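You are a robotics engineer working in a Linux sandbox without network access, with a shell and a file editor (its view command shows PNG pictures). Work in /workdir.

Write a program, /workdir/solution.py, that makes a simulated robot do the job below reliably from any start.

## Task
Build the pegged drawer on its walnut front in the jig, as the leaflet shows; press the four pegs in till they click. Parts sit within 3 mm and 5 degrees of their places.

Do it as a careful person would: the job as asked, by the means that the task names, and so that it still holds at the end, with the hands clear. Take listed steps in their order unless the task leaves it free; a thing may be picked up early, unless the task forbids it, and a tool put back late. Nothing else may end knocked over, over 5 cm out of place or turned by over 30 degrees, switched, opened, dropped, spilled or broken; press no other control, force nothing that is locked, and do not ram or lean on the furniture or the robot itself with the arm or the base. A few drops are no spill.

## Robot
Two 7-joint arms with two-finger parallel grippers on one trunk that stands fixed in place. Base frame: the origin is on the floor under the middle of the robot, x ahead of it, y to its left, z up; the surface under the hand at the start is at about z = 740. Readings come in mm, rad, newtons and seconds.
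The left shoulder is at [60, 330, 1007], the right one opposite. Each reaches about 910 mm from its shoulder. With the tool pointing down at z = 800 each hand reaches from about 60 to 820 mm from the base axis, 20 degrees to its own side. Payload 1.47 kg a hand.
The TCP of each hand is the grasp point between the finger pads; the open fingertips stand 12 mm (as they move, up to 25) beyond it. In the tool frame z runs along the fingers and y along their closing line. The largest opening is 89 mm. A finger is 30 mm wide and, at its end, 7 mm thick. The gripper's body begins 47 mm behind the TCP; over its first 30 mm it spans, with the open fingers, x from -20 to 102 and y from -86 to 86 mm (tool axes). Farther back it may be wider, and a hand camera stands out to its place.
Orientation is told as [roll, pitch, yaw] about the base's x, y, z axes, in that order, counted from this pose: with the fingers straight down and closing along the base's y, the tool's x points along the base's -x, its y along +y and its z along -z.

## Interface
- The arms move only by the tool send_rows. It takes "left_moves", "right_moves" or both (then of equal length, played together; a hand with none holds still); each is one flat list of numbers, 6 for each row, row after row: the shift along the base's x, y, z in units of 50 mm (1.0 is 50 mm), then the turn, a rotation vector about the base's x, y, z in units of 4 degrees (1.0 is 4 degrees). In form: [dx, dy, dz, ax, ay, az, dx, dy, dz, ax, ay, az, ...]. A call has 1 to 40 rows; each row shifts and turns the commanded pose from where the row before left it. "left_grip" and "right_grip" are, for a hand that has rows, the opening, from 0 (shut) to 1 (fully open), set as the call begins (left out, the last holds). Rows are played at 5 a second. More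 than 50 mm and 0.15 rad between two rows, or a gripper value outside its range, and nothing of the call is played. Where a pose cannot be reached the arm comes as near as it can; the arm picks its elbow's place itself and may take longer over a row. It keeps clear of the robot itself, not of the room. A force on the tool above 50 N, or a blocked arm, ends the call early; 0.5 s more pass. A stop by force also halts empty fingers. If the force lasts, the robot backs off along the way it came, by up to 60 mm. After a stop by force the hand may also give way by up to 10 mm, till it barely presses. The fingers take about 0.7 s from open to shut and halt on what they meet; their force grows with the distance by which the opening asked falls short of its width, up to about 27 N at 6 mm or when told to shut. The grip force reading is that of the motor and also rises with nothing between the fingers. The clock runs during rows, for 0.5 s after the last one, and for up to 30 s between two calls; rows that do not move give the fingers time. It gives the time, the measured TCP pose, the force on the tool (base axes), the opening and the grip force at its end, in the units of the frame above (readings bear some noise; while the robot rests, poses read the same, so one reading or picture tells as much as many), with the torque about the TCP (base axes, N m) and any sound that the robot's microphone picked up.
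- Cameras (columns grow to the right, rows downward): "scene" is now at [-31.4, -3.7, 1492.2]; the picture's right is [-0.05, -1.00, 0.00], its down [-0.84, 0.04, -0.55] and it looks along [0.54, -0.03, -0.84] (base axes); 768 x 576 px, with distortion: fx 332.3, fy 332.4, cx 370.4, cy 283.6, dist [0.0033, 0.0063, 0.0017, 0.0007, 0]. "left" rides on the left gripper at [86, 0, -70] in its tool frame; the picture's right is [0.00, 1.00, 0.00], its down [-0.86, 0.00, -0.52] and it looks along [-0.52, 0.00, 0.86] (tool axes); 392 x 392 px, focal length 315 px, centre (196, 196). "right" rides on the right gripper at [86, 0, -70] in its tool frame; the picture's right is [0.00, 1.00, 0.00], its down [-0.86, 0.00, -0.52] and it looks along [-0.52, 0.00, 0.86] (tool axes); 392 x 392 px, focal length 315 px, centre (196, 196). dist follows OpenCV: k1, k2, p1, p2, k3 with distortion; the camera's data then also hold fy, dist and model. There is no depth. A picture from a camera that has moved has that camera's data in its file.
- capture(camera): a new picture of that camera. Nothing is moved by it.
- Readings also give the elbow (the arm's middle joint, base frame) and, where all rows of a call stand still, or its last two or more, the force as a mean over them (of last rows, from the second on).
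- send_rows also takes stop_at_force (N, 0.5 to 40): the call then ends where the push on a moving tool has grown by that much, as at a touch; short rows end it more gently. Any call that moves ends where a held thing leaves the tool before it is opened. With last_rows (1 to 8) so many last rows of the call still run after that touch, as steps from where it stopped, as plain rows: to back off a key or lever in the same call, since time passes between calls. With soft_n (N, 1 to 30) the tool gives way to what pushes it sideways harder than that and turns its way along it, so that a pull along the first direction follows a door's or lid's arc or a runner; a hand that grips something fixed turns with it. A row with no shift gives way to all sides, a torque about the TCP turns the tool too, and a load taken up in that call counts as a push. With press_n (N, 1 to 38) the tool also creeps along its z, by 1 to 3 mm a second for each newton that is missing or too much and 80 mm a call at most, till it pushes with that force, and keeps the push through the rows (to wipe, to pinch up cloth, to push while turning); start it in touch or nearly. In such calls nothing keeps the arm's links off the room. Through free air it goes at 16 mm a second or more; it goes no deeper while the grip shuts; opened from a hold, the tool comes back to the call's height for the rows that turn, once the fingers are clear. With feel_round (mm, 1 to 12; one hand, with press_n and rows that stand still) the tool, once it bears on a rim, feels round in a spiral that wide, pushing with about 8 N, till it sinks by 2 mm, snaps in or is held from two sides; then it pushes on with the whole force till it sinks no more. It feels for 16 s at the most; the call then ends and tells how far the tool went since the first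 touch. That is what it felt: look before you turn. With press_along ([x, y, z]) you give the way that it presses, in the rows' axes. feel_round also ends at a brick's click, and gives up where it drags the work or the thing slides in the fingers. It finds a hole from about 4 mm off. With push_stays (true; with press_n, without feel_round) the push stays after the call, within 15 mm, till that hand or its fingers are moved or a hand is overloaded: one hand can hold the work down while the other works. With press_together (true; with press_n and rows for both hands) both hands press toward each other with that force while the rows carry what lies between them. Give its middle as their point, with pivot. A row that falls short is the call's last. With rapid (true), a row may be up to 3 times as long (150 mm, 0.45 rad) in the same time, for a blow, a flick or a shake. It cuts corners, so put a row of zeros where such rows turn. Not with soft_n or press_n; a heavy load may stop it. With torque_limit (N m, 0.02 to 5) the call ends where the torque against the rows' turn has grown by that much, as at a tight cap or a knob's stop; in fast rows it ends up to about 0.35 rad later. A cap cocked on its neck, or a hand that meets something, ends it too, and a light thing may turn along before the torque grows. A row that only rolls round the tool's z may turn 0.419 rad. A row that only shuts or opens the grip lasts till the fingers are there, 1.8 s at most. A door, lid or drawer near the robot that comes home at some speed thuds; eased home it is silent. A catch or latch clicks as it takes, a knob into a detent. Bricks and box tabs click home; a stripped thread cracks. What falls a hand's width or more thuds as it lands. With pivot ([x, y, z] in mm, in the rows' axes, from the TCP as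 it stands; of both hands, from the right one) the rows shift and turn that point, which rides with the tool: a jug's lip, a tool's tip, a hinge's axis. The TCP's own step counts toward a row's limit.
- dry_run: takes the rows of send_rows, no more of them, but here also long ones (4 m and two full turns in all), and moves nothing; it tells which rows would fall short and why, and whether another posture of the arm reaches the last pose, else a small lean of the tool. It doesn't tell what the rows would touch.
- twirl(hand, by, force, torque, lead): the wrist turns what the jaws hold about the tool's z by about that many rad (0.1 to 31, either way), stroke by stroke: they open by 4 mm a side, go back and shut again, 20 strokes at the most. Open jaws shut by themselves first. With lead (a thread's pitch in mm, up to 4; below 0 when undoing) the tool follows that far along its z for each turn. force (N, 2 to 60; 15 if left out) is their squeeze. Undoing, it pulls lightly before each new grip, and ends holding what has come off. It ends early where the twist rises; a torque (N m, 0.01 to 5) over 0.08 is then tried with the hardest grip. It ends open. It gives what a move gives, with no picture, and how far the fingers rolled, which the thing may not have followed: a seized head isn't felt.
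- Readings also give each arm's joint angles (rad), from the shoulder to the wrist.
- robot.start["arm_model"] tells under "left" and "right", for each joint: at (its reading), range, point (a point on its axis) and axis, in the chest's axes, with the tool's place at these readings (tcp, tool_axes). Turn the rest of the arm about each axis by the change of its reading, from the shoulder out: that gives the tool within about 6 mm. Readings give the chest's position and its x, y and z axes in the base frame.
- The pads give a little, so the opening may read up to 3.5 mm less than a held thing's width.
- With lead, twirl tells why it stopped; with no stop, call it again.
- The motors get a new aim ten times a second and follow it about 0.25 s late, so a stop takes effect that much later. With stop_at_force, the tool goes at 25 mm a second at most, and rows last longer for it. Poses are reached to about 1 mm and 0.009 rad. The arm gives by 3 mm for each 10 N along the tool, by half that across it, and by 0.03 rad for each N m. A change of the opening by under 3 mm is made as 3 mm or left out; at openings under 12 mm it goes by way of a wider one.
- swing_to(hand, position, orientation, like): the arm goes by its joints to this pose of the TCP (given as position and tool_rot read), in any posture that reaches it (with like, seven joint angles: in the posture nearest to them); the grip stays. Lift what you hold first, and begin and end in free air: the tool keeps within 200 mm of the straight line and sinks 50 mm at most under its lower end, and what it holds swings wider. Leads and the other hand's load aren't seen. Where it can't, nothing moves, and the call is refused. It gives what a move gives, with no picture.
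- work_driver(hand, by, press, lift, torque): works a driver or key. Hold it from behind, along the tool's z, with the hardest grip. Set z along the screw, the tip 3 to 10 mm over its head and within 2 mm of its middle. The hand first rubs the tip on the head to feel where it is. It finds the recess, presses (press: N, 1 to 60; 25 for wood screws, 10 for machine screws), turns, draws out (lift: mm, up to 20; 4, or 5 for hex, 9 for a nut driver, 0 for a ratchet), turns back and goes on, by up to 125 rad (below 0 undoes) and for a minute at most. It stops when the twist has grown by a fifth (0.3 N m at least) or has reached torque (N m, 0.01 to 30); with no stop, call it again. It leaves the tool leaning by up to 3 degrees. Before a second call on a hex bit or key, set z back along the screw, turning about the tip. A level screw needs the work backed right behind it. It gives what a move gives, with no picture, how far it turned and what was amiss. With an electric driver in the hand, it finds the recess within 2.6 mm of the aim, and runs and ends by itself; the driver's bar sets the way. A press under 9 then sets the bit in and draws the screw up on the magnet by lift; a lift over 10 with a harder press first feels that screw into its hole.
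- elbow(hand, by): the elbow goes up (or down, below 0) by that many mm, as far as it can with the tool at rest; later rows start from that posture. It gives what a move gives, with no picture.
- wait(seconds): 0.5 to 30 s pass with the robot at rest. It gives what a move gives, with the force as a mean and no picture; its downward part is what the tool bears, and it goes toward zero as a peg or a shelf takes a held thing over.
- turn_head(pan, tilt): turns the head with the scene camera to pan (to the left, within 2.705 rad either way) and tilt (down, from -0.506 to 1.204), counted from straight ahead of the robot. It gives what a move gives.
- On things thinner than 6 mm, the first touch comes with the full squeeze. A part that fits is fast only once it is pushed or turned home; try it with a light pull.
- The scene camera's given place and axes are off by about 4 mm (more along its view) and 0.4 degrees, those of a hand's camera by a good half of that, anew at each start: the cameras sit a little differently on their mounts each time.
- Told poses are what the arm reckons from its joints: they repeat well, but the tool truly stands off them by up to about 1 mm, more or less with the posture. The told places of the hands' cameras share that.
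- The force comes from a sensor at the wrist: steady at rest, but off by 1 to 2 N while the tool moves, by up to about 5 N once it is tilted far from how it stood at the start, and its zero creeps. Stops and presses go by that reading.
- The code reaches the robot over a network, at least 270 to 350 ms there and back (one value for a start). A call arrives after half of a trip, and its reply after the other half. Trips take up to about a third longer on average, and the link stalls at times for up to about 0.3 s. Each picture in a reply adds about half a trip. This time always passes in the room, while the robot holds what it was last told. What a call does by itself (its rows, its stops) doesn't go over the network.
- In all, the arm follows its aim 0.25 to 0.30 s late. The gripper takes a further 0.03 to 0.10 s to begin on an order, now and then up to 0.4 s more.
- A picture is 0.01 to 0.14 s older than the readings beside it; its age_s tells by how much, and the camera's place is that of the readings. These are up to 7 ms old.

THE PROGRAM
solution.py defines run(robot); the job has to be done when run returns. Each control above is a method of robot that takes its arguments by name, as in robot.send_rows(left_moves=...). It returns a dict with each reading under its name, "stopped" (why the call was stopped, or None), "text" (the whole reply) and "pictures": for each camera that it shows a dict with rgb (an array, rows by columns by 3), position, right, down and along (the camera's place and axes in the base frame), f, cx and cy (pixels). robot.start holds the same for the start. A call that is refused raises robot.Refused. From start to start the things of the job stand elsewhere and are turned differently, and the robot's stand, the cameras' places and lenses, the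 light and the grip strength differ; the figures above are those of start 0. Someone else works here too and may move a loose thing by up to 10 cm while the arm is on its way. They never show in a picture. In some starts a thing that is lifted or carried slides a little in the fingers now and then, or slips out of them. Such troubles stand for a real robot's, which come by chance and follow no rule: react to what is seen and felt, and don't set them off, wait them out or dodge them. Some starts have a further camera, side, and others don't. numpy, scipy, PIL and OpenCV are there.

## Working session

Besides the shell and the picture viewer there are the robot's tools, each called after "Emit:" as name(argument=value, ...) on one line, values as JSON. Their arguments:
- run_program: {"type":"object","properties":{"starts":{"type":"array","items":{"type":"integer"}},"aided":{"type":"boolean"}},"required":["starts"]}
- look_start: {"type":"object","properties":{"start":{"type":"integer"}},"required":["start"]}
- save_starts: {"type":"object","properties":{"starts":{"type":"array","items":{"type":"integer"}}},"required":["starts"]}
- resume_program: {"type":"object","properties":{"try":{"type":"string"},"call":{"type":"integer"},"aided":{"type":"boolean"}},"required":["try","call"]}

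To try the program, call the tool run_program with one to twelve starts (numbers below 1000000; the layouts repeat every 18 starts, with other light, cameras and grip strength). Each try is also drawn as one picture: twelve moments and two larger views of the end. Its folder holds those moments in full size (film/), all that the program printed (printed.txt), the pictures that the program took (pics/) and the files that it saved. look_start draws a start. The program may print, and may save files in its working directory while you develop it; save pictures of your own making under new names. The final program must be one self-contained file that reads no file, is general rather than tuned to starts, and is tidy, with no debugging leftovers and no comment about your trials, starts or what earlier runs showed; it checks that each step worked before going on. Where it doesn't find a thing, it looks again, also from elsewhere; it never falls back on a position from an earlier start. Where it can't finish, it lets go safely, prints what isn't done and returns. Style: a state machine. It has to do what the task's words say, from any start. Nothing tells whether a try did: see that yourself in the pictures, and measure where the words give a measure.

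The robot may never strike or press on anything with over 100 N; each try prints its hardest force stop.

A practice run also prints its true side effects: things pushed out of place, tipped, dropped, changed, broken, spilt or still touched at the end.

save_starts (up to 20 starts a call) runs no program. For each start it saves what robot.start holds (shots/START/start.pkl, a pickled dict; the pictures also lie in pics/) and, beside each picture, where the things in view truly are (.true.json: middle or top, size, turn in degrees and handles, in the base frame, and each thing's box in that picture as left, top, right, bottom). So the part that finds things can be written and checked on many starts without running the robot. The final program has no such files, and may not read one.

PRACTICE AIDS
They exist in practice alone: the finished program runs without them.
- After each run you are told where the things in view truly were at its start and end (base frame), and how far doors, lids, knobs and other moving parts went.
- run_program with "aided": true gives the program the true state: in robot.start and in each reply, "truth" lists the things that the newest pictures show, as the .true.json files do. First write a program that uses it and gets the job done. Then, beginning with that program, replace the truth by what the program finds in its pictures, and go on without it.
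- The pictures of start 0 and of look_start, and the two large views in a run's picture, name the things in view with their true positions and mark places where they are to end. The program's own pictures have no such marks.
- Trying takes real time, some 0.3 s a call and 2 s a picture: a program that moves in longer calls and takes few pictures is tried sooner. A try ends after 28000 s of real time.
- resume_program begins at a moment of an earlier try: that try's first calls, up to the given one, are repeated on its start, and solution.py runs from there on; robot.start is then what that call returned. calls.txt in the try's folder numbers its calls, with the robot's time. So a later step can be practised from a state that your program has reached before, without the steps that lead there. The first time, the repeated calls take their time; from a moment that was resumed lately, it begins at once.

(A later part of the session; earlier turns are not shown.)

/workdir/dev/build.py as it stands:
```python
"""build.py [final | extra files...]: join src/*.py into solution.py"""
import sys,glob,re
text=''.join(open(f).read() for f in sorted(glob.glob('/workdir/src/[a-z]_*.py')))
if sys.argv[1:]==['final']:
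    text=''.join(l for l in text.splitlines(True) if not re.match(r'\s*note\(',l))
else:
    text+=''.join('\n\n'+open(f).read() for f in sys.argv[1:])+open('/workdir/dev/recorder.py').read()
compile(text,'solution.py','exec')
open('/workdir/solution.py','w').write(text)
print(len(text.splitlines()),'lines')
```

```bash
cd /workdir && sed -n 331,600p src/f_job.py; cat src/g_run.py
```

```text
        return -4 < left < (2.5 if snapped else self.proud)

    def press(self):
        """Most parts need no pressing."""

    def sits(self):
        """Whether the hands' cameras show the part in its place, as they stand or else from better places."""
        views = [arm.look() for arm in self.cell.arms if not arm.pose().near(arm.home, 5, 5)]
        return self.seen_in_place(views, (0,)) or self.seen_in_place(self.look_at_place(), (0,))


class SideFitting(Fitting):
    lift, approach = 55, 55
    lies, holds = (90 * X, -90 * X), (45, 60, 30, 15, 0)

    def __init__(self, cell, way):
        super().__init__(cell, cell.sides[way])
        self.way = way

    def place(self):
        return self.cell.front.pose @ Pose((5, self.way * PITCH, -HOUSING_DEPTH))

    def places(self):
        return [self.place(), self.place() + (HOUSING_DEPTH + self.hover) * Z]

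    def partners(self):
        return [self.cell.front]

    def find(self):
        self.find_in_stand(self.cell.side_stand, SIDE_SLOTS[self.way])

    def grips(self):
        deep = [Grip(-2, (0, 0, SHOULDER - 25), 15, yaw, lean, 15) for yaw in (0, 180) for lean in span(40, 10)]
        return deep + super().grips()

    def sight(self):
        return [self.place()(HOUSING_DEPTH * Z)], from_direction(raised_direction(125 * self.arm.other().way, 36)), 190

    def seat(self):
        arm, foot = self.arm, np.zeros(3)
        self.bring(lambda: self.place() + HOUSING_DEPTH * Z, foot)
        arm.settle(arm.carrying(self.place() + (HOUSING_DEPTH + 3) * Z))
        arm.feel(arm.carrying(self.place() - 2 * Z), 5)
        if self.part.pose.p[2] > self.place().p[2] + 3:
            arm.feel_round(3, 10)
        self.measure(foot)
        note('side', self.place().inverse() @ self.part.pose)
        if self.part.pose.p[2] > self.place().p[2] + 2.5:
            raise Trouble(f'the {self.part.name} does not go into its housing')
        self.let_go()


class BackFitting(Fitting):
    lift, approach = 30, 45
    lies, holds = (0 * X, 90 * X, -90 * X), (0, 10, -10, 20, -20, 30, -30, 45, -45, 60, -60)

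    def __init__(self, cell):
        super().__init__(cell, cell.back)

    def shoulder(self, way):
        """The point of a side that the middle of the back's housing comes to rest on."""
        return self.cell.sides[way].pose((-8, 0, SHOULDER))

    def place(self):
        left, right = self.shoulder(1), self.shoulder(-1)
        return placed((left + right) / 2 + 10 * Z, heading(left - right) - 90)

    def places(self):
        return [self.place(), self.place() + (5 + self.hover) * Z]

    def partners(self):
        return [self.cell.front, *self.cell.sides.values()]

    def find(self):
        if self.setbacks or not self.part.pose:
            self.cell.locate(self.part)

    def sight(self):
        return [self.place()((-35, way * PITCH, -10)) for way in (1, -1)], from_direction(raised_direction(180, 35)), 260

    def seat(self):
        """One housing goes onto its side first; that end then steers the other. Last, the holes are lined up."""
        arm, first = self.arm, self.arm.other().way
        short = -1.5 * self.cell.front.pose.R[:, 0]

        def key(way):
            return np.array([0, way * PITCH, -15])

        def entry(way, roll):
            pose = self.place().turned(self.cell.front.pose.R @ (-first * roll, 0, 0))
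            return pose + (self.shoulder(way) + short - pose(key(way)))

        self.bring(lambda: entry(first, 2.0), key(first))
        self.enter(lambda: entry(first, 2.0), key(first), 3.5, (0, 0.3))
        for offset in DITHER:
            shift = 0.3 * offset[1] * self.cell.front.pose.R[:, 1]
            arm.send(arm.steps(arm.carrying(entry(-first, 1.7) + shift + 2.5 * Z)))
            arm.send(arm.steps(arm.carrying(entry(-first, 0) + shift - 3.8 * Z), 1.5))
            self.measure(key(-first))
            miss = self.part.pose(key(-first)) - self.shoulder(-first)
            note('second end', miss, self.part.pose(key(first)) - self.shoulder(first), arm.read('wrist_force'))
            if miss[2] < -2:
                break
        else:
            raise Trouble('the back does not go onto the second side')
        beyond = 0.3
        for _ in range(6):
            for height in (2.5, -1):
                arm.send(arm.steps(arm.carrying(self.place() @ Pose((beyond, 0, height))), 1.7))
            self.measure(np.zeros(3))
            gap = -min(self.place().local(self.part.pose(key(way)))[0] for way in (1, -1))
            note('gap', gap, beyond)
            if gap < 0.6:
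                break
            beyond += 0.4 * gap
        else:
            raise Trouble('the back does not come into line with the sides')
        self.let_go()


class PegFitting(Fitting):
    lift, approach, hover = 40, 30, 20
    spins = [spin * Z for spin in range(0, 360, 30)]
    lies, heights, leans, gap = (90 * Y,), (0, 7, 14, 21), 9, 6.5
    wobble = np.array([1, 1, 0.4, 1, 1, 0.01])
    proud, loose = 0.3, 15.5

    def __init__(self, cell, peg, way, row):
        super().__init__(cell, peg)
        self.way, self.row = way, row

    def rim(self):
        """The mouth of the back's hole."""
        return self.cell.back.pose @ Pose((self.row + 3, self.way * PITCH, 0))

    def socket(self):
        """The mouth of the side's hole under it."""
        return self.cell.sides[self.way].pose((self.row - 5, 0, SHOULDER))

    def place(self):
        return self.rim() @ Pose(-PEG_SHANK * Z)

    def places(self):
        return [self.rim() - 11 * Z, self.rim() + self.hover * Z]

    def partners(self):
        return [self.cell.front, *self.cell.sides.values(), self.cell.back]

    def find(self):
        """Take the pegs of the rack first; they are all alike."""
        cell, last = self.cell, self.part.pose
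        cell.view_rack([self.part] + [peg for peg in cell.pegs if peg is not self.part and not peg.rest], RACK_SLOTS[::-self.way])
        if not self.part.pose:
            self.part.pose = last
            cell.locate(self.part)

    def grips(self):
        """By the head. To shift a peg that lies against something, also nearer to its tip, or by its ends."""
        pose, head = self.part.pose, np.array([0, 0, 33])
        if self.part.upright():
            return [Grip(0, head, 6.7, yaw, lean, 13, self.gap) for yaw in range(0, 360, 30) for lean in span(30, 15)]
        frame, reach = pose.inverse() @ placed(pose(head), heading(pose.R[:, 2])), min(5.8, pose(head)[2] - TABLE - 1.3)
        grips = [Grip(0, 0 * X, reach, yaw, lean, 13, self.gap, frame) for yaw in (0, 180) for lean in span(60, 10)]
        grips += [Grip(2, -12 * X, reach, yaw, 0, 13, self.gap, frame) for yaw in (0, 180)]
        return grips + [Grip(2 + abs(aside) / 12, (-14, aside, 0), reach, yaw + twist, 0, PEG_LENGTH, self.gap, frame)
                        for aside in span(12, 4) for yaw in (90, -90) for twist in span(6, 6) if abs(pose.R[2, 2]) < 0.3]

    def sight(self):
        closing = (self.rim() @ self.grip.pose).R[:, 1]

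        def cost(pose, direction):
            return abs(angle_between(direction, Z) - 60) / 15 + abs(abs(wrap(2 * (heading(direction) - heading(closing)))) / 2 - 55) / 25
        return [self.rim().p], cost, 170

    def seat(self):
        """The peg goes through the back and draws it into line with the side. If the fingers have room, they push it on till it holds."""
        arm, peg, tip = self.arm, self.part, np.zeros(3)
        self.bring(self.rim, tip)
        self.enter(self.rim, tip, 4)
        socket = self.socket()
        way = np.append((socket - self.rim().p)[:2], socket[2] - peg.pose.p[2])
        meeting, room = arm.aim + way, clearance(arm.pose()(gripper_points(arm.load_width)), self.partners()) + way[2] - 1
        if room < 4.5:
            arm.feel(meeting - room * Z, 5)
            note('socket shallow', room)
            return self.let_go()
        for offset in DITHER[2:8]:
            aside = np.append(np.multiply(offset, 0.7), 0)
            arm.send(arm.steps(meeting + aside + 3 * Z))
            arm.feel(meeting + aside - 4.5 * Z, 5)
            if peg.pose.p[2] > socket[2] - 3.5:
                arm.press(arm.grasp.p, (7, 11, 15), np.append(peg.pose.p[:2], socket[2] - 4))
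            note('socket', peg.pose.p - socket, socket - self.rim().p, room)
            if peg.pose.p[2] < socket[2] - 2.5:
                break
        self.let_go()

    def press(self):
        if not self.push(range(8, 39, 5)):
            raise Trouble('the peg does not click home')


class BottomFitting(Fitting):
    lift, approach = 45, 50
    spins = (0 * Z, 180 * Z, 180 * X, 180 * Y)
    holds, gap, heights = (0, 20, -20, 40, -40, 60, -60, 75, -75), 10, range(0, 161, 32)
    wobble = STANDING * (1, 1, 1, 0.3, 3, 1)
    proud, loose = 2.5, 30

    def __init__(self, cell):
        super().__init__(cell, cell.bottom)

    def place(self):
        return self.cell.front.pose @ Pose((29, 0, 83))

    def slot(self, way):
        """The middle of a groove's mouth, as deep in as the bottom reaches."""
        return self.cell.sides[way].pose((24, -2 * way, 171))

    def rim(self):
        left, right = self.slot(1), self.slot(-1)
        return placed((left + right) / 2 + 89 * Z, heading(left - right) - 90)

    def places(self):
        return [self.rim(), self.rim() + (self.hover + 5) * Z, self.place() + 35 * Z]

    def partners(self):
        return [self.cell.front, *self.cell.sides.values(), self.cell.back]

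    def find(self):
        self.find_in_stand(self.cell.bottom_stand, BOTTOM_SLOT)

    def sight(self):
        way = self.arm.other().way
        return [self.slot(way)], from_direction(raised_direction(135 * way, 40)), 200

    def seat(self):
        """One corner goes into its groove first, then the other; the bottom slides the last bit by itself."""
        arm, first = self.arm, self.arm.other().way

        def key(way):
            return np.array([0, way * 105.5, -89])

        def entry():
            pose = self.rim().turned(self.cell.front.pose.R @ (-first * 2.0, 0, 0))
            return pose + (self.slot(first) - first * 1.0 * self.cell.front.pose.R[:, 1] - pose(key(first)))

        self.bring(entry, key(first))
        self.enter(entry, key(first), 4, (0.3, 0))
        for offset in DITHER:
            shift = 0.3 * offset[0] * self.cell.front.pose.R[:, 0]
            touched = arm.feel(arm.carrying(self.rim() + shift - 7 * Z), 4)
            self.measure(key(-first))
            miss = self.part.pose(key(-first)) - self.slot(-first)
            note('second corner', touched, miss, self.part.pose(key(first)) - self.slot(first))
            if miss[2] < -5:
                break
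            arm.line(arm.carrying(entry() - 4 * Z), 3)
        else:
            raise Trouble('the bottom does not go into the second groove')
        arm.feel(arm.carrying(self.place() + 28 * Z), 6, 4)
        self.measure(np.zeros(3))
        if self.part.pose.p[2] > self.place().p[2] + 50:
            raise Trouble('the bottom sticks in the grooves')
        self.let_go()

    def press(self):
        if not self.push((6, 11)):
            raise Trouble('the bottom does not go all the way down')


# ---------------------------------------------------------------- the state machine

class State(enum.Enum):
    SURVEY = enum.auto()    # find the fixtures and calibrate the cameras
    CHOOSE = enum.auto()    # pick the leaflet's next step
    FIND = enum.auto()      # measure where its part is
    SHIFT = enum.auto()     # lay a part that lies awkwardly down elsewhere, or push it there
    TAKE = enum.auto()
    SEAT = enum.auto()
    PRESS = enum.auto()
    CHECK = enum.auto()
    RECOVER = enum.auto()   # get clear after a trouble and decide where to go on
    FINISH = enum.auto()    # let go, park the arms and report
    END = enum.auto()


class Job:
    """Each state is a method that does its step and names the next state."""

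    PATIENCE = 7    # setbacks with one part before giving up

    def __init__(self, robot):
        self.cell = cell = Cell(robot)
        holes = itertools.product(PEG_ROWS, (-1, 1))
        self.fittings = [SideFitting(cell, -1), SideFitting(cell, 1), BackFitting(cell),
                         *(PegFitting(cell, peg, way, row) for peg, (row, way) in zip(cell.pegs, holes)), BottomFitting(cell)]
        self.fitting = self.fittings[0]
        self.failed = None

    def run(self):
        state = State.SURVEY
        while state is not State.END:
            try:
                state = getattr(self, state.name.lower())()
            except (Trouble, self.cell.robot.Refused) as trouble:
                print(f'{state.name.lower()}: {trouble}')
                note('TROUBLE', trouble)
                self.fitting.setbacks += 1
                self.failed = self.failed if state is State.RECOVER else state
                state = State.RECOVER
            if state in (State.RECOVER, State.SHIFT) and self.fitting.setbacks > self.PATIENCE:
                state = State.FINISH

    def survey(self):
        cell = self.cell
        cell.survey()
        cell.calibrate()
        cell.align_head()
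        cell.view_rack(cell.pegs, RACK_SLOTS)
        cell.view_stand(cell.bottom_stand)
        cell.locate(cell.back)
        return State.CHOOSE

    def choose(self):
        for self.fitting in self.fittings:
            if not self.fitting.done:
                return State.FIND
        return State.FINISH

    def find(self):
        fitting = self.fitting
        if fitting.found_in_place():
            return State.TAKE if self.failed is State.PRESS and fitting.caught() and fitting.plan() else State.PRESS
        fitting.find()
        return State.TAKE if fitting.plan() else State.SHIFT

    def shift(self):
        fitting = self.fitting
        target = fitting.plan_shift()
        if target:
            fitting.take()
            fitting.put_down(target)
        else:
            fitting.nudge()
        fitting.setbacks += 1
        return State.FIND

    def take(self):
        self.fitting.watcher = None
        self.fitting.watch()
        self.fitting.take()
        return State.SEAT

    def seat(self):
        self.fitting.seat()
        return State.PRESS

    def press(self):
        self.fitting.press()
        return State.CHECK

    def check(self):
        fitting = self.fitting
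        if not fitting.sits():
            raise Trouble(f'the {fitting.part.name} does not sit right')
        fitting.done, fitting.part.rest = True, fitting.part.pose
        return State.CHOOSE

    def recover(self):
        """Lift the hand clear. A held part is tried again, or now and then put back to be gripped anew."""
        fitting, arm = self.fitting, self.fitting.arm
        if self.failed is State.SURVEY:
            return State.SURVEY
        if arm and arm.pose().p[2] < 1000:
            arm.feel(arm.aim + 20 * Z, 10, 4)
        if arm and arm.load:
            if self.failed is not State.SHIFT and fitting.setbacks % 3:
                return State.SEAT
            fitting.put_down(fitting.origin)
        return State.FIND

    def finish(self):
        for arm in self.cell.arms:
            try:
                if arm.load:
                    self.fitting.put_down(self.fitting.origin)
                arm.park()
            except (Trouble, self.cell.robot.Refused) as trouble:
                print(f'finish: {trouble}')
        missing = [fitting.part.name for fitting in self.fittings if not fitting.done]
        print(f'Not done: {", ".join(missing)}.' if missing else 'The drawer is built.')
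        return State.END


def run(robot):
    Job(robot).run()
```

```bash
cd /workdir && python3 dev/build.py && cp -r src tmp/src_037 && cat dev/log.sh dev/recorder.py && W=170 dev/log.sh 106 'TROUBLE|measure|credible|plan' | head -80
```

```text
2392 lines
#!/bin/bash
# log.sh start [all|pattern]: the last log of that start
d=$(ls -d /workdir/runs/*_start$1 | tail -1); echo $d
if [ -z "$2" ]; then grep -v "^  " $d/log.txt; else grep -E "$2" $d/log.txt; fi | cut -c1-${W:-200} | sed 's/  */ /g; s/\[ /[/g'


import pickle as _pk, time as _tm
_LOG = {'pics': [], 't0': _tm.process_time()}
np.set_printoptions(precision=2, suppress=True, linewidth=200)
def _f(a):
    if isinstance(a, Pose): return str(np.r_[a.p, turn_of(a.R)])
    if isinstance(a, (float, np.floating)): return '%.2f' % a
    return str(a)
def show(p): return np.r_[p.p, turn_of(p.R)]
def _all(c): return [c.front, c.side_stand, c.bottom_stand, c.rack, c.leaflet, *c.parts()]
def _p(x): return x and (x.p, x.R)
def _state(cell):
    return dict(read={k: v for k, v in cell.reading.items() if k not in ('pictures', 'text', 'arm_model')}, start=cell.robot.start, extent=cell.extent,
        poses=[_p(b.pose) for b in _all(cell)], mounts=[_p(m.mount) for m in cell.arms] + [_p(cell.head_mount)],
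        load=[(_all(cell).index(m.load), _p(m.grasp), m.load_width) if m.load else None for m in cell.arms])
def note(kind, *a):
    if kind == 'picture':
        cam, pic, cell = a
        _LOG['pics'].append(dict(cam=cam, pic=pic, **_state(cell)))
        _LOG.setdefault('lines', []).append('  pic %d %s t=%.0f' % (len(_LOG['pics']) - 1, cam, cell.reading['clock']))
    elif kind == 'fitted':
        cell, views = a
        for v in views:
            for d in _LOG['pics'][-6:]:
                if np.array_equal(d['pic']['rgb'][200], v.image[200]): d.update(poses=_state(cell)['poses'], slack=v.slack)
    elif kind == 'mask': pass
    elif kind == 'stuck':
        arm, goal = a
        _LOG.setdefault('stuck', []).append(dict(arm=arm.name, goal=(goal.p, goal.R), **_state(arm.cell)))
        _LOG.setdefault('lines', []).append('stuck %s %s' % (arm.name, _f(goal)))
    elif kind in ('send', 'swing'):
        arm, st = a; r = arm.cell.reading; p = arm.pose(); tilt, yaw = tilt_and_yaw(p); _LOG['calls'] = _LOG.get('calls', 0) + 1
        _LOG.setdefault('lines', []).append('  %s %s t=%.1f p=%s tilt=%s yaw=%.1f F=%s w=%.1f q=%s %s %s' % (kind, arm.name[0], r['clock'], np.round(p.p, 1), np.round(tilt[:2], 1), yaw, arm.read('wrist_force'), arm.read('width'), np.round(arm.joints(), 1), (st or '')[:90], r.get('heard') or ''))
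    else:
        _LOG.setdefault('lines', []).append(kind + ' ' + ' '.join(_f(x) for x in a))
_run = run
def run(robot):
    try: _run(robot)
    finally:
        _pk.dump(_LOG['pics'], open('pics.pkl', 'wb'))
        _pk.dump(_LOG.get('stuck', []), open('stuck.pkl', 'wb'))
        open('log.txt', 'w').write('\n'.join(_LOG.get('lines', [])) + '\n')
        print('cpu %.0f s, %d pictures, %d moves' % (_tm.process_time() - _LOG['t0'], len(_LOG['pics']), _LOG.get('calls', 0)))
/workdir/runs/036_start106
credible back 0.68 240 1.00 0.00
credible back 0.98 200 1.00 0.00
credible back 0.80 201 1.00 0.00
credible back 0.62 248 1.00 0.00
credible right side 0.95 213 1.00 0.00
plan right side left 2.50 [0. 0. 145.61 180. -0. 0. ]
credible right side 0.97 239 1.00 0.00
measure right side [484.38 -156.29 800.35 0.18 0.01 -0.04] 2 in hand moved [-0.72 1.21 0.83 0.18 0.12 0.05]
credible right side 0.91 582 1.00 0.00
measure right side [484.42 -157.53 773.45 0.13 -0.02 -0.01] 1 in hand moved [-0.06 -0.34 -0.2 -0.05 -0.03 0.03]
credible right side 0.91 615 1.00 0.00
measure right side [485.34 -157.5 760.56 0.15 -0.1 -0.07] 1 in hand moved [0.11 0.43 -0.8 0.01 -0.2 -0.05]
credible right side 0.92 532 1.00 0.00
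credible right side 0.94 514 1.00 0.00
credible left side 0.93 232 1.00 0.00
plan left side left 1.82 [0. 0. 145.61 180. -0. 0. ]
credible left side 0.96 237 1.00 0.00
measure left side [485.29 57.25 801.95 0.06 0.34 -0.45] 2 in hand moved [-1.49 0.46 1.09 -0.05 0.74 0.16]
credible left side 0.88 632 1.00 0.00
measure left side [485.75 56.52 775.02 0.05 0.06 -0.5 ] 1 in hand moved [-0.55 -0.72 0.67 -0.01 0.12 -0.05]
credible left side 0.88 705 1.00 0.00
measure left side [485.8 56.51 760.72 0.73 -0.06 0.16] 1 in hand moved [-2.59 0.87 -1.38 0.39 0.68 -0.05]
credible left side 0.91 677 1.00 0.00
credible left side 0.95 634 1.00 0.00
plan back right 4.90 [0. 0. 7.2 127.28 -127.28 0. ]
credible back 1.00 343 0.99 0.00
measure back [476.31 -47.81 970.97 -1.65 -0.04 -0.52] 2 in hand moved [-0.5 1.84 0.44 0.13 -0.04 -0.19]
credible back 0.62 560 0.62 0.37
measure back [477.48 10.66 969.11 -1.78 -0.09 -0.51] 3 in hand moved [0.34 60.35 0.39 -0.01 -0.09 -0.18]
credible back 0.58 654 0.76 0.22
TROUBLE cannot see how the back sits in the fingers
measure back [474.98 -47.06 985.47 -1.78 0.12 -0.48] 2 in hand moved [-0.14 3.18 1.08 -0. 0.12 -0.15]
credible back 0.62 528 0.63 0.31
measure back [475.91 6.41 983.66 -1.8 -0.05 -0.48] 3 in hand moved [0.49 56.68 0.93 -0.02 -0.05 -0.15]
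credible back 0.58 638 0.77 0.22
TROUBLE cannot see how the back sits in the fingers
measure back [475.02 -46.71 986.09 -1.99 0.08 -0.99] 2 in hand moved [-0.41 3.15 0.81 0.01 0.07 -0.2 ]
credible back 0.63 548 0.63 0.31
measure back [476.72 21.12 983.52 -2.12 -0.07 -1. ] 3 in hand moved [0.35 71.05 0.62 -0.11 -0.09 -0.21]
credible back 0.66 611 0.80 0.18
TROUBLE cannot see how the back sits in the fingers
credible back 0.63 251 1.00 0.00
credible back 0.80 206 1.00 0.00
credible back 0.99 203 1.00 0.00
credible back 0.67 246 1.00 0.00
plan back right 5.12 [0. 0. 7.2 127.28 -127.28 0. ]
credible back 1.00 351 0.99 0.00
measure back [475.67 -52.94 986.65 -2.26 -0.24 -0.24] 2 in hand moved [-0.03 -3.73 0.68 0.14 -0.13 -0.09]
credible back 0.95 524 0.99 0.00
measure back [476.1 -49.15 945.25 -2.26 -0.18 -0.24] 1 in hand moved [0.33 0.47 0.42 0.01 0.07 0.01]
credible back 0.93 550 0.99 0.00
measure back [475.74 -49.69 936.86 -2.18 0.31 -0.29] 1 in hand moved [-0.11 0.06 -0.38 -0.03 0.08 0.02]
credible back 0.88 557 1.00 0.00
measure back [475.79 -49.72 933.34 -0.42 -0.21 -0.14] 1 in hand moved [-0.7 0.36 -0.2 -0.13 -0.11 0.14]
credible back 0.77 552 1.00 0.00
measure back [478.19 -50.2 932.33 0.28 0.29 -0.18] 1 in hand moved [0.36 -0.53 0.31 0.24 -0.02 -0.03]
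credible back 0.92 552 0.99 0.00
credible back 0.93 724 0.99 0.00
plan peg left 4.49 [0. 0. 50.96 180. -0. 0. ]
credible peg 0.63 51 1.00 0.00
measure peg [464.1 -156.64 951.64 0.7 0.97 0.14] 2 in hand moved [-1.26 0.57 -0.77 0.7 1.08 -0.01]
credible peg 0.71 129 0.64 0.02
measure peg [465.48 -157.32 935.12 0.27 -1.56 0.09] 1 in hand moved [-0.73 0.47 -0.81 -0.03 -0.87 0.01]
credible peg 0.73 131 0.71 0.01
measure peg [465.93 -157.37 927.96 0.03 -1.77 -0.02] 1 in hand moved [0.56 -0.04 0.23 -0.13 -1.41 0.01]
credible peg 0.77 117 0.68 0.00
credible peg 0.84 74 0.92 0.00
plan peg left 4.18 [0. 0. 50.96 180. -0. 0. ]
credible peg 0.62 48 1.00 0.00
measure peg [464.99 57.73 952.4 0.64 -0.14 -0.22] 2 in hand moved [-0.52 0.37 0.54 0.24 0.27 -0.01]
credible peg 0.77 115 0.74 0.05
measure peg [466.35 57.13 936.61 0.65 -1.02 -0.22] 1 in hand moved [0.26 0.1 0.5 0.01 -0.88 0. ]
credible peg 0.67 116 0.81 0.01
measure peg [466.64 57.61 927.18 0.22 -1.03 -0.73] 1 in hand moved [0.19 0.08 -0.93 0.15 -1.04 0.01]
credible peg 0.59 99 0.86 0.00
credible peg 0.82 80 1.00 0.00
plan peg left 4.92 [0. 3.5 54. 119.27 119.27 -15.7 ]
credible peg 0.75 53 1.00 0.00
measure peg [493.97 -158.83 950.74 1.22 -0.67 -0.42] 2 in hand moved [0.5 -1.08 -0.11 0.83 -0.66 -0. ]
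```

```bash
cd /workdir && grep -n "pic \|TROUBLE\|measure back" runs/036_start106/log.txt | sed -n 30,70p | cut -c1-150; cat dev/pic.py dev/lib.py
```

```text
138:  pic 29 left t=267
139:  pic 30 right t=267
146:  pic 31 left t=274
147:  pic 32 right t=274
158:  pic 33 right t=316
169:  pic 34 right t=350
170:  pic 35 left t=350
171:measure back [476.31 -47.81 970.97  -1.65  -0.04  -0.52] 2 in hand moved [-0.5   1.84  0.44  0.13 -0.04 -0.19]
173:measure back [477.48  10.66 969.11  -1.78  -0.09  -0.51] 3 in hand moved [ 0.34 60.35  0.39 -0.01 -0.09 -0.18]
175:TROUBLE cannot see how the back sits in the fingers
178:  pic 36 right t=382
179:  pic 37 left t=382
180:measure back [474.98 -47.06 985.47  -1.78   0.12  -0.48] 2 in hand moved [-0.14  3.18  1.08 -0.    0.12 -0.15]
182:measure back [475.91   6.41 983.66  -1.8   -0.05  -0.48] 3 in hand moved [ 0.49 56.68  0.93 -0.02 -0.05 -0.15]
184:TROUBLE cannot see how the back sits in the fingers
187:  pic 38 right t=411
188:  pic 39 left t=411
189:measure back [475.02 -46.71 986.09  -1.99   0.08  -0.99] 2 in hand moved [-0.41  3.15  0.81  0.01  0.07 -0.2 ]
191:measure back [476.72  21.12 983.52  -2.12  -0.07  -1.  ] 3 in hand moved [ 0.35 71.05  0.62 -0.11 -0.09 -0.21]
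193:TROUBLE cannot see how the back sits in the fingers
203:  pic 40 scene t=470
207:  pic 41 right t=478
230:  pic 42 right t=504
239:  pic 43 right t=519
240:  pic 44 left t=519
241:measure back [475.67 -52.94 986.65  -2.26  -0.24  -0.24] 2 in hand moved [-0.03 -3.73  0.68  0.14 -0.13 -0.09]
244:  pic 45 right t=528
245:  pic 46 left t=528
246:measure back [476.1  -49.15 945.25  -2.26  -0.18  -0.24] 1 in hand moved [0.33 0.47 0.42 0.01 0.07 0.01]
250:  pic 47 right t=532
251:  pic 48 left t=532
252:measure back [475.74 -49.69 936.86  -2.18   0.31  -0.29] 1 in hand moved [-0.11  0.06 -0.38 -0.03  0.08  0.02]
257:  pic 49 right t=536
258:  pic 50 left t=536
259:measure back [475.79 -49.72 933.34  -0.42  -0.21  -0.14] 1 in hand moved [-0.7   0.36 -0.2  -0.13 -0.11  0.14]
264:  pic 51 right t=540
265:  pic 52 left t=540
266:measure back [478.19 -50.2  932.33   0.28   0.29  -0.18] 1 in hand moved [ 0.36 -0.53  0.31  0.24 -0.02 -0.03]
271:  pic 53 left t=546
272:  pic 54 right t=546
280:  pic 55 left t=560
"""pic.py start i j k ... [s=scale] [raw] [cols=n]: pictures of the last run with the model as it stood at the next picture or stuck"""
exec(open('/workdir/dev/lib.py').read())
a=sys.argv[1:]; P=load(int(a[0]) if a[0].isdigit() else '/workdir/runs/'+a[0]); opt=dict(x.split('=') for x in a[1:] if '=' in x); ims=[]
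for i in [int(x) for x in a[1:] if x.lstrip('-').isdigit()]:
    d=P[i]; c=cell_of(d); v=view_of(d,c); B=c.things()
    im=draw(v,[] if 'raw' in a else [b for b in B if b.name not in('arm base','prop','rail','jig','leaflet')],B,s=float(opt.get('s',1.5)))
    cv2.putText(im,'%d %s'%(i%len(P),d['cam']),(4,14),0,0.5,(255,255,255)); ims.append(im)
tile(ims,int(opt.get('cols',min(len(ims),2 if len(ims)<5 else 3))))
import sys,pickle,glob,json,os
exec(''.join(open(f).read() for f in sorted(glob.glob('/workdir/src/[a-z]_*.py'))))
np.set_printoptions(precision=2,suppress=True,linewidth=170)
def tool_of(read,h): return Pose(read[h+'_position'],Rotation.from_euler('xyz',read[h+'_tool_rot']).as_matrix()@np.diag([-1.,1,-1]))
def mkview(d,mount=None):
    scr=[]
    for h in('left','right'):
        bx=gripper_boxes(d['read'][h+'_width'])
        scr+=[Body('g',Block(b),tool_of(d['read'],h)) for b in (bx[:-1] if h==d['cam'] else bx)]
    return View(d['pic'],mount,scr)
def draw(view,bodies,others=(),s=2,crop=None,gamma=0.75,flip=True):
    im=(255*(view.image[:,:,::-1]/255)**gamma).astype(np.uint8)
    im=cv2.resize(im,None,fx=s,fy=s,interpolation=cv2.INTER_CUBIC)
    for b in bodies:
        P,T=outline(view,b,list(bodies)+list(others))
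        if not len(P): continue
        n,o,c=edge_offsets(view,P,T,1.5)
        for q,oo in zip(view.project(P),o):
            col=(255,0,0) if np.isnan(oo) else (0,255,0) if abs(oo)<0.5 else (0,0,255)
            cv2.circle(im,tuple(np.round(((q+0.5)*s-0.5)*16).astype(int)),10,col,-1,cv2.LINE_AA,4)
    if crop is not None:
        c,h=crop; c=(view.project(c)*s).astype(int); im=cv2.getRectSubPix(im,(2*h,2*h),tuple(map(float,c)))
    return im[::-1,::-1].copy() if flip and view.size[0]==392 else im
def tile(ims,cols,out='/workdir/tmp/m.png'):
    H=max(i.shape[0] for i in ims);W=max(i.shape[1] for i in ims)
    ims=[cv2.copyMakeBorder(i,0,H-i.shape[0],0,W-i.shape[1],0) for i in ims]
    while len(ims)%cols: ims.append(ims[0]*0)
    cv2.imwrite(out,np.vstack([np.hstack(ims[i:i+cols]) for i in range(0,len(ims),cols)]))
def show(p): return np.r_[p.p,turn_of(p.R)]
def edge_stats(views,body,others=(),minn=12):
    """mean offset of each straight edge, as mm along the two axes across it (least squares over the views)"""
    acc={}
    for view in views:
        P,T=outline(view,body,others)
        if not len(P): continue
        n,o,c=edge_offsets(view,P,T,2)
        L=body.pose.local(P); Tl=T@body.pose.R
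        pull=np.stack([((view.project(P+0.5*a)-view.project(P-0.5*a))*n).sum(1) for a in body.pose.R.T],1)
        for l,t,oo,g in zip(L,Tl,o,pull):
            k=np.argmax(abs(t))
            if abs(t[k])<0.9999 or np.isnan(oo): continue
            key=('xyz'[k],)+tuple(float(round(l[j],1)) for j in range(3) if j!=k)
            acc.setdefault(key,[]).append((np.delete(g,k),oo))
    for key,v in sorted(acc.items()):
        if len(v)<minn: continue
        A=np.array([a for a,_ in v]);b=np.array([a for _,a in v]); w=np.ones(len(b))
        for _ in range(4):
            x=np.linalg.solve(A.T*w@A+np.eye(2)*0.05*len(b),A.T*w@b); w=1/(1+((b-A@x)/0.4)**2)
        print(key,len(v),x,'rms %.2f'%np.median(abs(b-A@x)))
def note(*a):
    if a[0]=='mask': a[1].mask=a[2]
SH={'front':FRONT,'left side':SIDES[1],'right side':SIDES[-1],'back':BACK,'bottom':BOTTOM,'peg':PEG,'side stand':SIDE_STAND,'bottom stand':BOTTOM_STAND,'rack':RACK,'leaflet':LEAFLET}
def lastrun(start): return sorted(glob.glob('/workdir/runs/*_start%d'%start))[-1]
def load(start): return pickle.load(open((lastrun(start) if isinstance(start,int) else start)+'/pics.pkl','rb'))
def _all(c): return [c.front, c.side_stand, c.bottom_stand, c.rack, c.leaflet, *c.parts()]
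def _P(x): return x and Pose(*x)
def cell_of(d):
    class Rb: start=d['start']
    c=Cell(Rb()); c.reading=d['read']; c.extent=d['extent']; c.head_mount=_P(d['mounts'][2])
    for b,p in zip(_all(c),d['poses']): b.pose=_P(p)
    for m,l,mt in zip(c.arms,d['load'],d['mounts']):
        m.aim=m.pose(); m.mount=_P(mt)
        if l: m.load,m.grasp,m.load_width=_all(c)[l[0]],_P(l[1]),l[2]
    return c
def view_of(d,c=None):
    c=c or cell_of(d)
    if d['cam']=='scene': return View(d['pic'],c.head_mount,[b for a in c.arms for b in a.bodies()])
    a=c.arms[d['cam']=='right']; v=View(d['pic'],a.mount,a.hull()[:-1]+a.other().bodies())
    if d.get('slack') is not None: v.place(v.told,d['slack'])
    return v
def stuck(start,i=-1):
    d=pickle.load(open((lastrun(start) if isinstance(start,int) else start)+'/stuck.pkl','rb'))[i]; c=cell_of(d)
    return c,c.arms[d['arm']=='right'],Pose(*d['goal'])
def why(arm,poses,surface=None):
    q=arm.joints(); obs=arm.obstacles(); surface=arm.surface() if surface is None else surface
    for p in poses:
        q=arm.chain.solve(p,q)
        if q is None: print(p.p,'no ik',arm.chain.spare(p)); return
        ce,ra=arm.chain.links(q)
        print(p.p,q,min((round((b.distance(p(surface))).min(),1),b.name) for b in obs),min((round((b.distance(ce)-ra).min(),1),b.name) for b in obs))
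def cmap(v):
    m=colour_maps(v); pal={'mat':(0,120,0),'grey':(200,200,200),'maple':(0,220,255),'walnut':(0,60,190),'red':(255,0,255)}
    return np.uint8(sum(m[k][...,None]*np.array(c) for k,c in pal.items()).clip(0,255))
def pairs(P,kind=None):
    """indices (holder, watcher) of the in-hand measurements, with a flag for the first of a part"""
    out=[]; last=None
    for i,d in enumerate(P):
        if d['cam']=='scene': continue
        l=d['load'][d['cam']=='right']
        if l and (kind is None or kind(l[0])):
            w=i+1 if i+1<len(P) and P[i+1]['cam']!=d['cam'] and abs(P[i+1]['read']['clock']-d['read']['clock'])<0.01 else None
            out.append((i,w,l[0]!=last)); last=l[0]
    return out
```

Emit:
run_program(starts=[101,103,110])

```text
start 101: the program ran to its end; ended at 1083 s after 538 calls; force stops 0; side effects: none; picture: runs/037_start101/film.png
truly, at the start (base frame, mm): left maple side middle [465.0, 315.0, 832.0], turned -90.0 degrees; right maple side middle [465.0, 245.0, 831.0], turned -90.0 degrees; housed maple back middle [334.0, -284.0, 748.0], turned 27.0 degrees; sliding plywood bottom middle [478.0, -310.0, 835.0], turned -90.0 degrees; button peg middle [330.0, 334.0, 763.0], turned -90.0 degrees; button peg middle [330.0, 298.0, 763.0], turned -90.0 degrees; button peg middle [330.0, 262.0, 763.0], turned -90.0 degrees; button peg middle [326.0, 195.0, 745.0], turned 92.0 degrees; leaflet middle [690.0, 44.0, 873.0], turned -100.0 degrees; grooved drawer front middle [430.0, 0.0, 761.0], turned -90.0 degrees
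truly, at the end (base frame, mm): left maple side middle [435.0, 108.0, 847.0], turned -90.0 degrees; right maple side middle [434.0, -107.0, 846.0], turned -90.0 degrees; housed maple back middle [427.0, 0.0, 925.0], turned -90.0 degrees; sliding plywood bottom middle [459.0, 0.0, 852.0], turned -90.0 degrees; button peg middle [415.0, 108.0, 923.0], turned -90.0 degrees; button peg middle [443.0, -108.0, 923.0], turned -89.0 degrees; button peg middle [415.0, -107.0, 923.0], turned -90.0 degrees; button peg middle [443.0, 108.0, 923.0], turned 153.0 degrees
shift: the fingers missed the peg
shift: the fingers missed the peg
The drawer is built.
cpu 149 s, 121 pictures, 312 moves

start 103: the program ran to its end; ended at 1301 s after 652 calls; force stops 0; side effects: none; picture: runs/037_start103/film.png
truly, at the start (base frame, mm): left maple side middle [465.0, 365.0, 832.0], turned -90.0 degrees; right maple side middle [465.0, 295.0, 831.0], turned -90.0 degrees; housed maple back middle [293.0, -71.0, 748.0], turned -70.0 degrees; sliding plywood bottom middle [478.0, -260.0, 835.0], turned -90.0 degrees; button peg middle [330.0, 384.0, 763.0], turned -90.0 degrees; button peg middle [330.0, 348.0, 763.0], turned -90.0 degrees; button peg middle [330.0, 312.0, 763.0], turned -90.0 degrees; button peg middle [330.0, 240.0, 745.0], turned 72.0 degrees; grooved drawer front middle [430.0, 50.0, 761.0], turned -90.0 degrees; leaflet middle [725.0, 169.0, 873.0], turned -89.0 degrees
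truly, at the end (base frame, mm): left maple side middle [435.0, 158.0, 847.0], turned -90.0 degrees; right maple side middle [435.0, -58.0, 846.0], turned -90.0 degrees; housed maple back middle [427.0, 50.0, 924.0], turned -90.0 degrees; sliding plywood bottom middle [459.0, 50.0, 852.0], turned -90.0 degrees; button peg middle [415.0, 157.0, 923.0], turned -89.0 degrees; button peg middle [443.0, -58.0, 923.0], turned -104.0 degrees; button peg middle [415.0, -58.0, 923.0], turned -89.0 degrees; button peg middle [443.0, 158.0, 923.0], turned 55.0 degrees
take: the right side slipped out of the fingers
take: the right side is not where it was
shift: the right side is not where it was
shift: the right side is not where it was
shift: neither hand can get at the back as it lies
take: the peg slipped out of the fingers
The drawer is built.
cpu 259 s, 136 pictures, 373 moves

start 110: the program ran to its end; ended at 1051 s after 503 calls; force stops 0; side effects: none; picture: runs/037_start110/film.png
truly, at the start (base frame, mm): left maple side middle [615.0, 265.0, 832.0], turned -90.0 degrees; right maple side middle [615.0, 195.0, 831.0], turned -90.0 degrees; housed maple back middle [508.0, -489.0, 748.0], turned -114.0 degrees; sliding plywood bottom middle [628.0, -360.0, 835.0], turned -90.0 degrees; button peg middle [532.0, 347.0, 745.0], turned 59.0 degrees; button peg middle [480.0, 248.0, 763.0], turned -90.0 degrees; button peg middle [480.0, 212.0, 763.0], turned -90.0 degrees; button peg middle [480.0, 176.0, 763.0], turned -90.0 degrees; grooved drawer front middle [580.0, -50.0, 761.0], turned -90.0 degrees
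truly, at the end (base frame, mm): left maple side middle [585.0, 57.0, 846.0], turned -90.0 degrees; right maple side middle [585.0, -158.0, 846.0], turned -90.0 degrees; housed maple back middle [577.0, -51.0, 924.0], turned -90.0 degrees; sliding plywood bottom middle [609.0, -51.0, 852.0], turned -90.0 degrees; button peg middle [594.0, 57.0, 923.0], turned 85.0 degrees; button peg middle [566.0, 57.0, 923.0], turned -82.0 degrees; button peg middle [593.0, -158.0, 923.0], turned -164.0 degrees; button peg middle [565.0, -158.0, 923.0], turned -41.0 degrees
take: the peg slipped out of the fingers
The drawer is built.
cpu 153 s, 113 pictures, 291 moves
```

```bash
cd /workdir && W=170 dev/log.sh 103 | grep -v "^press\|^credible\|^enter\|^measure" | head -120
```

```text
/workdir/runs/037_start103
spot jig [434.08 50.04 740. 0. 0. 0. ] 0.77
spot bottom stand [479.08 -259.96 740. 0. 0. 0. ] 0.89
spot side stand [474.08 335.04 740. 0. 0. 0. ] 0.92
spot leaflet [595.08 139.04 740. 0. 0. 0. ] 0.87
spot rack [334.08 330.04 740. 0. 0. 0. ] 0.79
refit leaflet [629. 169.93 739.66 -0.19 29.97 0.61] 0.74 183
calibrated left [430.2 50.74 770.02 0.01 -0.01 -0.01] [1.16 -1.42 -4.17 -0.2 0.1 -0.17] 0.88
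calibrated right [430.9 49.9 770.28 -0.01 -0.01 -0.04] [-1.4 -1.5 3.39 -0.25 0.14 0.28] 0.92
head [1.49 -0.47 -1.28 0.04 0.02 0.08]
refit leaflet [629.35 168.58 739.5 -0.17 29.94 0.62] 0.75 189
refit rack [329.45 330.15 740. 0. -0. -0.02] 0.90 424
refit bottom stand [479.61 -260.01 740. -0. 0. -0.01] 0.61 241
blob back [298.66 -68.05 740. ]
lies back []
lies back [122, 134]
lies [298.11 -71.92 754.33 -2.84 20.93 19.61]
refit side stand [464.86 330.99 740.01 -0. 0. 0. ] 0.87 233
refit right side [464.84 295.81 745.92 -0.14 -0.12 -0.26] 0.82 322
plan right side left 1.74 [0. 0. 145.61 180. -0. 0. ]
refit right side [465.76 295.22 745.58 -0.1 -0.38 0.22] 0.97 238
TROUBLE the right side slipped out of the fingers
refit side stand [473.41 331.16 740.01 -0. 0. -0.01] 0.63 231
refit right side [475.3 293.18 746.05 -1.34 1.06 0.73] 0.79 268
plan right side left 3.69 [0. 0. 161.35 127.28 127.28 0. ]
refit right side [472.47 291.64 746.32 -1.52 1.36 1.41] 0.53 387
TROUBLE the right side is not where it was
refit side stand [465.12 331.17 740.02 -0. 0. -0.02] 0.87 241
refit right side [468.74 296.63 746.12 0.16 0.53 -0.69] 0.39 305
blob right side [532.43 333.16 752.75]
refit right side [465.38 295.89 740.31 0.22 0.06 1.51] 0.31 230
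refit right side [464.46 296.15 740.57 0.32 0.08 1.57] 0.42 239
refit right side [465.61 296.66 910.78 179.89 2.48 0.05] 0.56 169
refit right side [465.35 296.56 909.62 179.82 2.02 0.08] 0.59 162
refit right side [465.47 296.72 910.85 1.2 -179.98 -0.01] 0.61 132
refit right side [465.62 296.88 911.67 1.1 -179.98 0. ] 0.63 134
refit right side [462.71 295.16 740.18 -0.04 0.15 -179.21] 0.53 186
refit right side [462.7 295.41 740.34 -0.08 0.27 -179.06] 0.54 185
lies right side [5]
lies [465.62 296.88 911.67 1.1 -179.98 0. ]
plan right side left 3.07 [0. 0. 9.65 -0. -0. -90. ]
plan right side left 10.38 [-0. 18.03 131.95 95.85 95.85 -47.27]
plan right side left 11.10 [-0. 17.85 133.44 100.84 100.84 -41.77]
plan right side left 13.07 [0. -17.26 134.88 -105.7 105.7 35.88]
plan right side left 12.05 [-0. -17.26 96.12 -29.36 -29.36 -86.48]
refit right side [468.96 294.64 911.67 -1.39 -179.95 0. ] 0.15 197
refit right side [468.86 294.65 907.67 -1.39 -179.92 0. ] 0.18 197
TROUBLE the right side is not where it was
blob right side [532.46 333. 752.79]
refit right side [464.37 296.67 910.86 -1.3 179.99 -0.01] 0.67 133
refit right side [464.19 296.52 909.83 -1.26 179.99 0.01] 0.66 134
refit right side [462.66 295.09 740.15 -0.02 0.15 -179.16] 0.56 187
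refit right side [462.54 295.28 740.26 -0.06 0.24 -179.07] 0.56 186
refit right side [465.55 296.1 740.02 0.12 0.03 1.91] 0.36 236
refit right side [464.94 296.17 743.21 0.19 0.04 1.8 ] 0.47 234
refit right side [465.52 296.56 910.8 179.9 2.72 0.01] 0.53 169
refit right side [465.24 296.46 909.64 179.83 2.22 0.02] 0.61 170
lies right side [8]
lies [464.19 296.52 909.83 -1.26 179.99 0.01]
plan right side left 3.06 [0. 0. 9.65 -0. -0. -90. ]
plan right side left 10.38 [-0. 18.03 131.95 95.85 95.85 -47.27]
plan right side left 11.10 [-0. 17.85 133.44 100.84 100.84 -41.77]
plan right side left 13.07 [0. -17.26 134.88 -105.7 105.7 35.88]
plan right side left 16.07 [-0. -17.26 96.12 -29.36 -29.36 -86.48]
refit right side [468.82 294.67 909.83 3.95 -179.95 -0.01] 0.18 196
refit right side [469.72 293.48 909.83 2.76 -179.93 -0.04] 0.26 195
TROUBLE the right side is not where it was
blob right side [532.46 333. 752.79]
refit right side [465.26 296.62 910.86 1.38 -179.98 -0.03] 0.61 132
refit right side [465.36 296.79 911.65 1.37 -179.97 -0.02] 0.61 135
refit right side [462.65 295.08 740.21 -0.03 0.13 -179.18] 0.54 184
refit right side [462.53 295.21 740.37 -0.07 0.22 -179.06] 0.55 181
refit right side [464.35 295.68 740.27 0.17 0.04 1.6 ] 0.33 238
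refit right side [463.99 296.11 739.39 0.26 0.07 1.97] 0.36 228
refit right side [465.4 296.48 910.76 179.9 2.78 0.04] 0.56 167
refit right side [465.25 296.52 910.5 179.83 2.32 0.07] 0.58 162
lies right side []
refit right side [470.52 294.62 739.84 -0.07 0. 0.92] 0.31 534
refit right side [469.03 295.7 742.08 0.02 0.1 0.11] 0.34 535
refit right side [468.24 297.16 910.86 -179.92 -4.11 0.01] 0.48 376
refit right side [469.58 296.81 910.48 -179.94 -2.44 0.07] 0.57 372
refit right side [469.89 296.93 910.68 2.85 -179.9 0.01] 0.46 433
refit right side [469.68 296.78 910.33 2.42 -179.88 0. ] 0.49 429
refit right side [468.46 293.63 739.68 -0.02 0.02 176.94] 0.35 415
refit right side [468.32 294.21 740.7 0.02 -0.1 179.31] 0.40 439
lies right side [191, 77, 47]
lies [464.02 295.05 747.66 -0.48 4.41 -0.34]
plan right side left 3.71 [0. 0. 161.35 127.28 -127.28 0. ]
refit right side [463.25 294.88 747.45 -0.25 4.48 0.56] 0.89 272
side [0.13 1.03 -1.35 0.35 -0.01 0.12]
in place right side [197] [0.07 0.69 -0.66 0.47 -0.22 0.28]
refit side stand [464.54 331.07 740.03 -0. -0. -0.06] 0.82 240
refit left side [463.66 365.97 746.07 -0.07 0.1 -0.63] 0.86 194
plan left side left 1.44 [0. 0. 145.61 180. -0. 0. ]
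refit left side [465.43 365.22 745.67 -0.1 -0.34 0.19] 0.87 237
felt stopped in row 2 (left hand): it sank and bears again, or is held from two sides; the commanded pose is now the measured one
side [-1.59 -0.61 -0.06 0.44 0.42 0.28]
in place left side [276] [0.07 0.2 -0.17 0.15 -0.06 0.13]
TROUBLE neither hand can get at the back as it lies
blob back [298.68 -68.05 740. ]
refit back [294.04 -71.41 754.89 -0.11 -0.01 19.66] 1.00 324
refit back [294.01 -71.39 754.76 -0.22 -0.02 19.66] 1.00 323
refit back [294.1 -71.4 739.75 177.3 30.66 0.02] 0.75 415
refit back [294.06 -71.4 739.57 177.22 30.64 0.04] 0.75 414
refit back [294.03 -71.48 739.75 -30.76 177.35 -0.12] 0.71 416
refit back [294.1 -71.52 739.55 -30.75 177.34 -0.24] 0.71 417
refit back [294.05 -71.45 754.77 0.01 -0.13 -160.34] 0.88 319
refit back [294.03 -71.41 754.59 0.03 -0.27 -160.35] 0.88 321
lies back [186, 138, 123, 148]
lies [294.01 -71.39 754.76 -0.22 -0.02 19.66]
plan back left 4.21 [0. 0. 7.2 127.28 -127.28 0. ]
dry run refused right
dry run refused right
dry run refused right
dry run refused right
stuck right [179.26 82.04 950.73 37.49 103. 27.24]
no watcher the right hand has no clear way
refit back [292.19 -68.86 754.16 -0.02 -0.01 19.65] 1.00 347
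refit back [292.22 -68.95 753.88 0.08 -0.01 19.66] 1.00 349
second end [-1.58 0. -4.2 ] [-0.26 -0.11 -3.32] [0.2, 0.7, -1.1]
```

```bash
cd /workdir && python3 dev/pic.py 106 34 35 43 44 s=1.4
```

```text
(no output)
```

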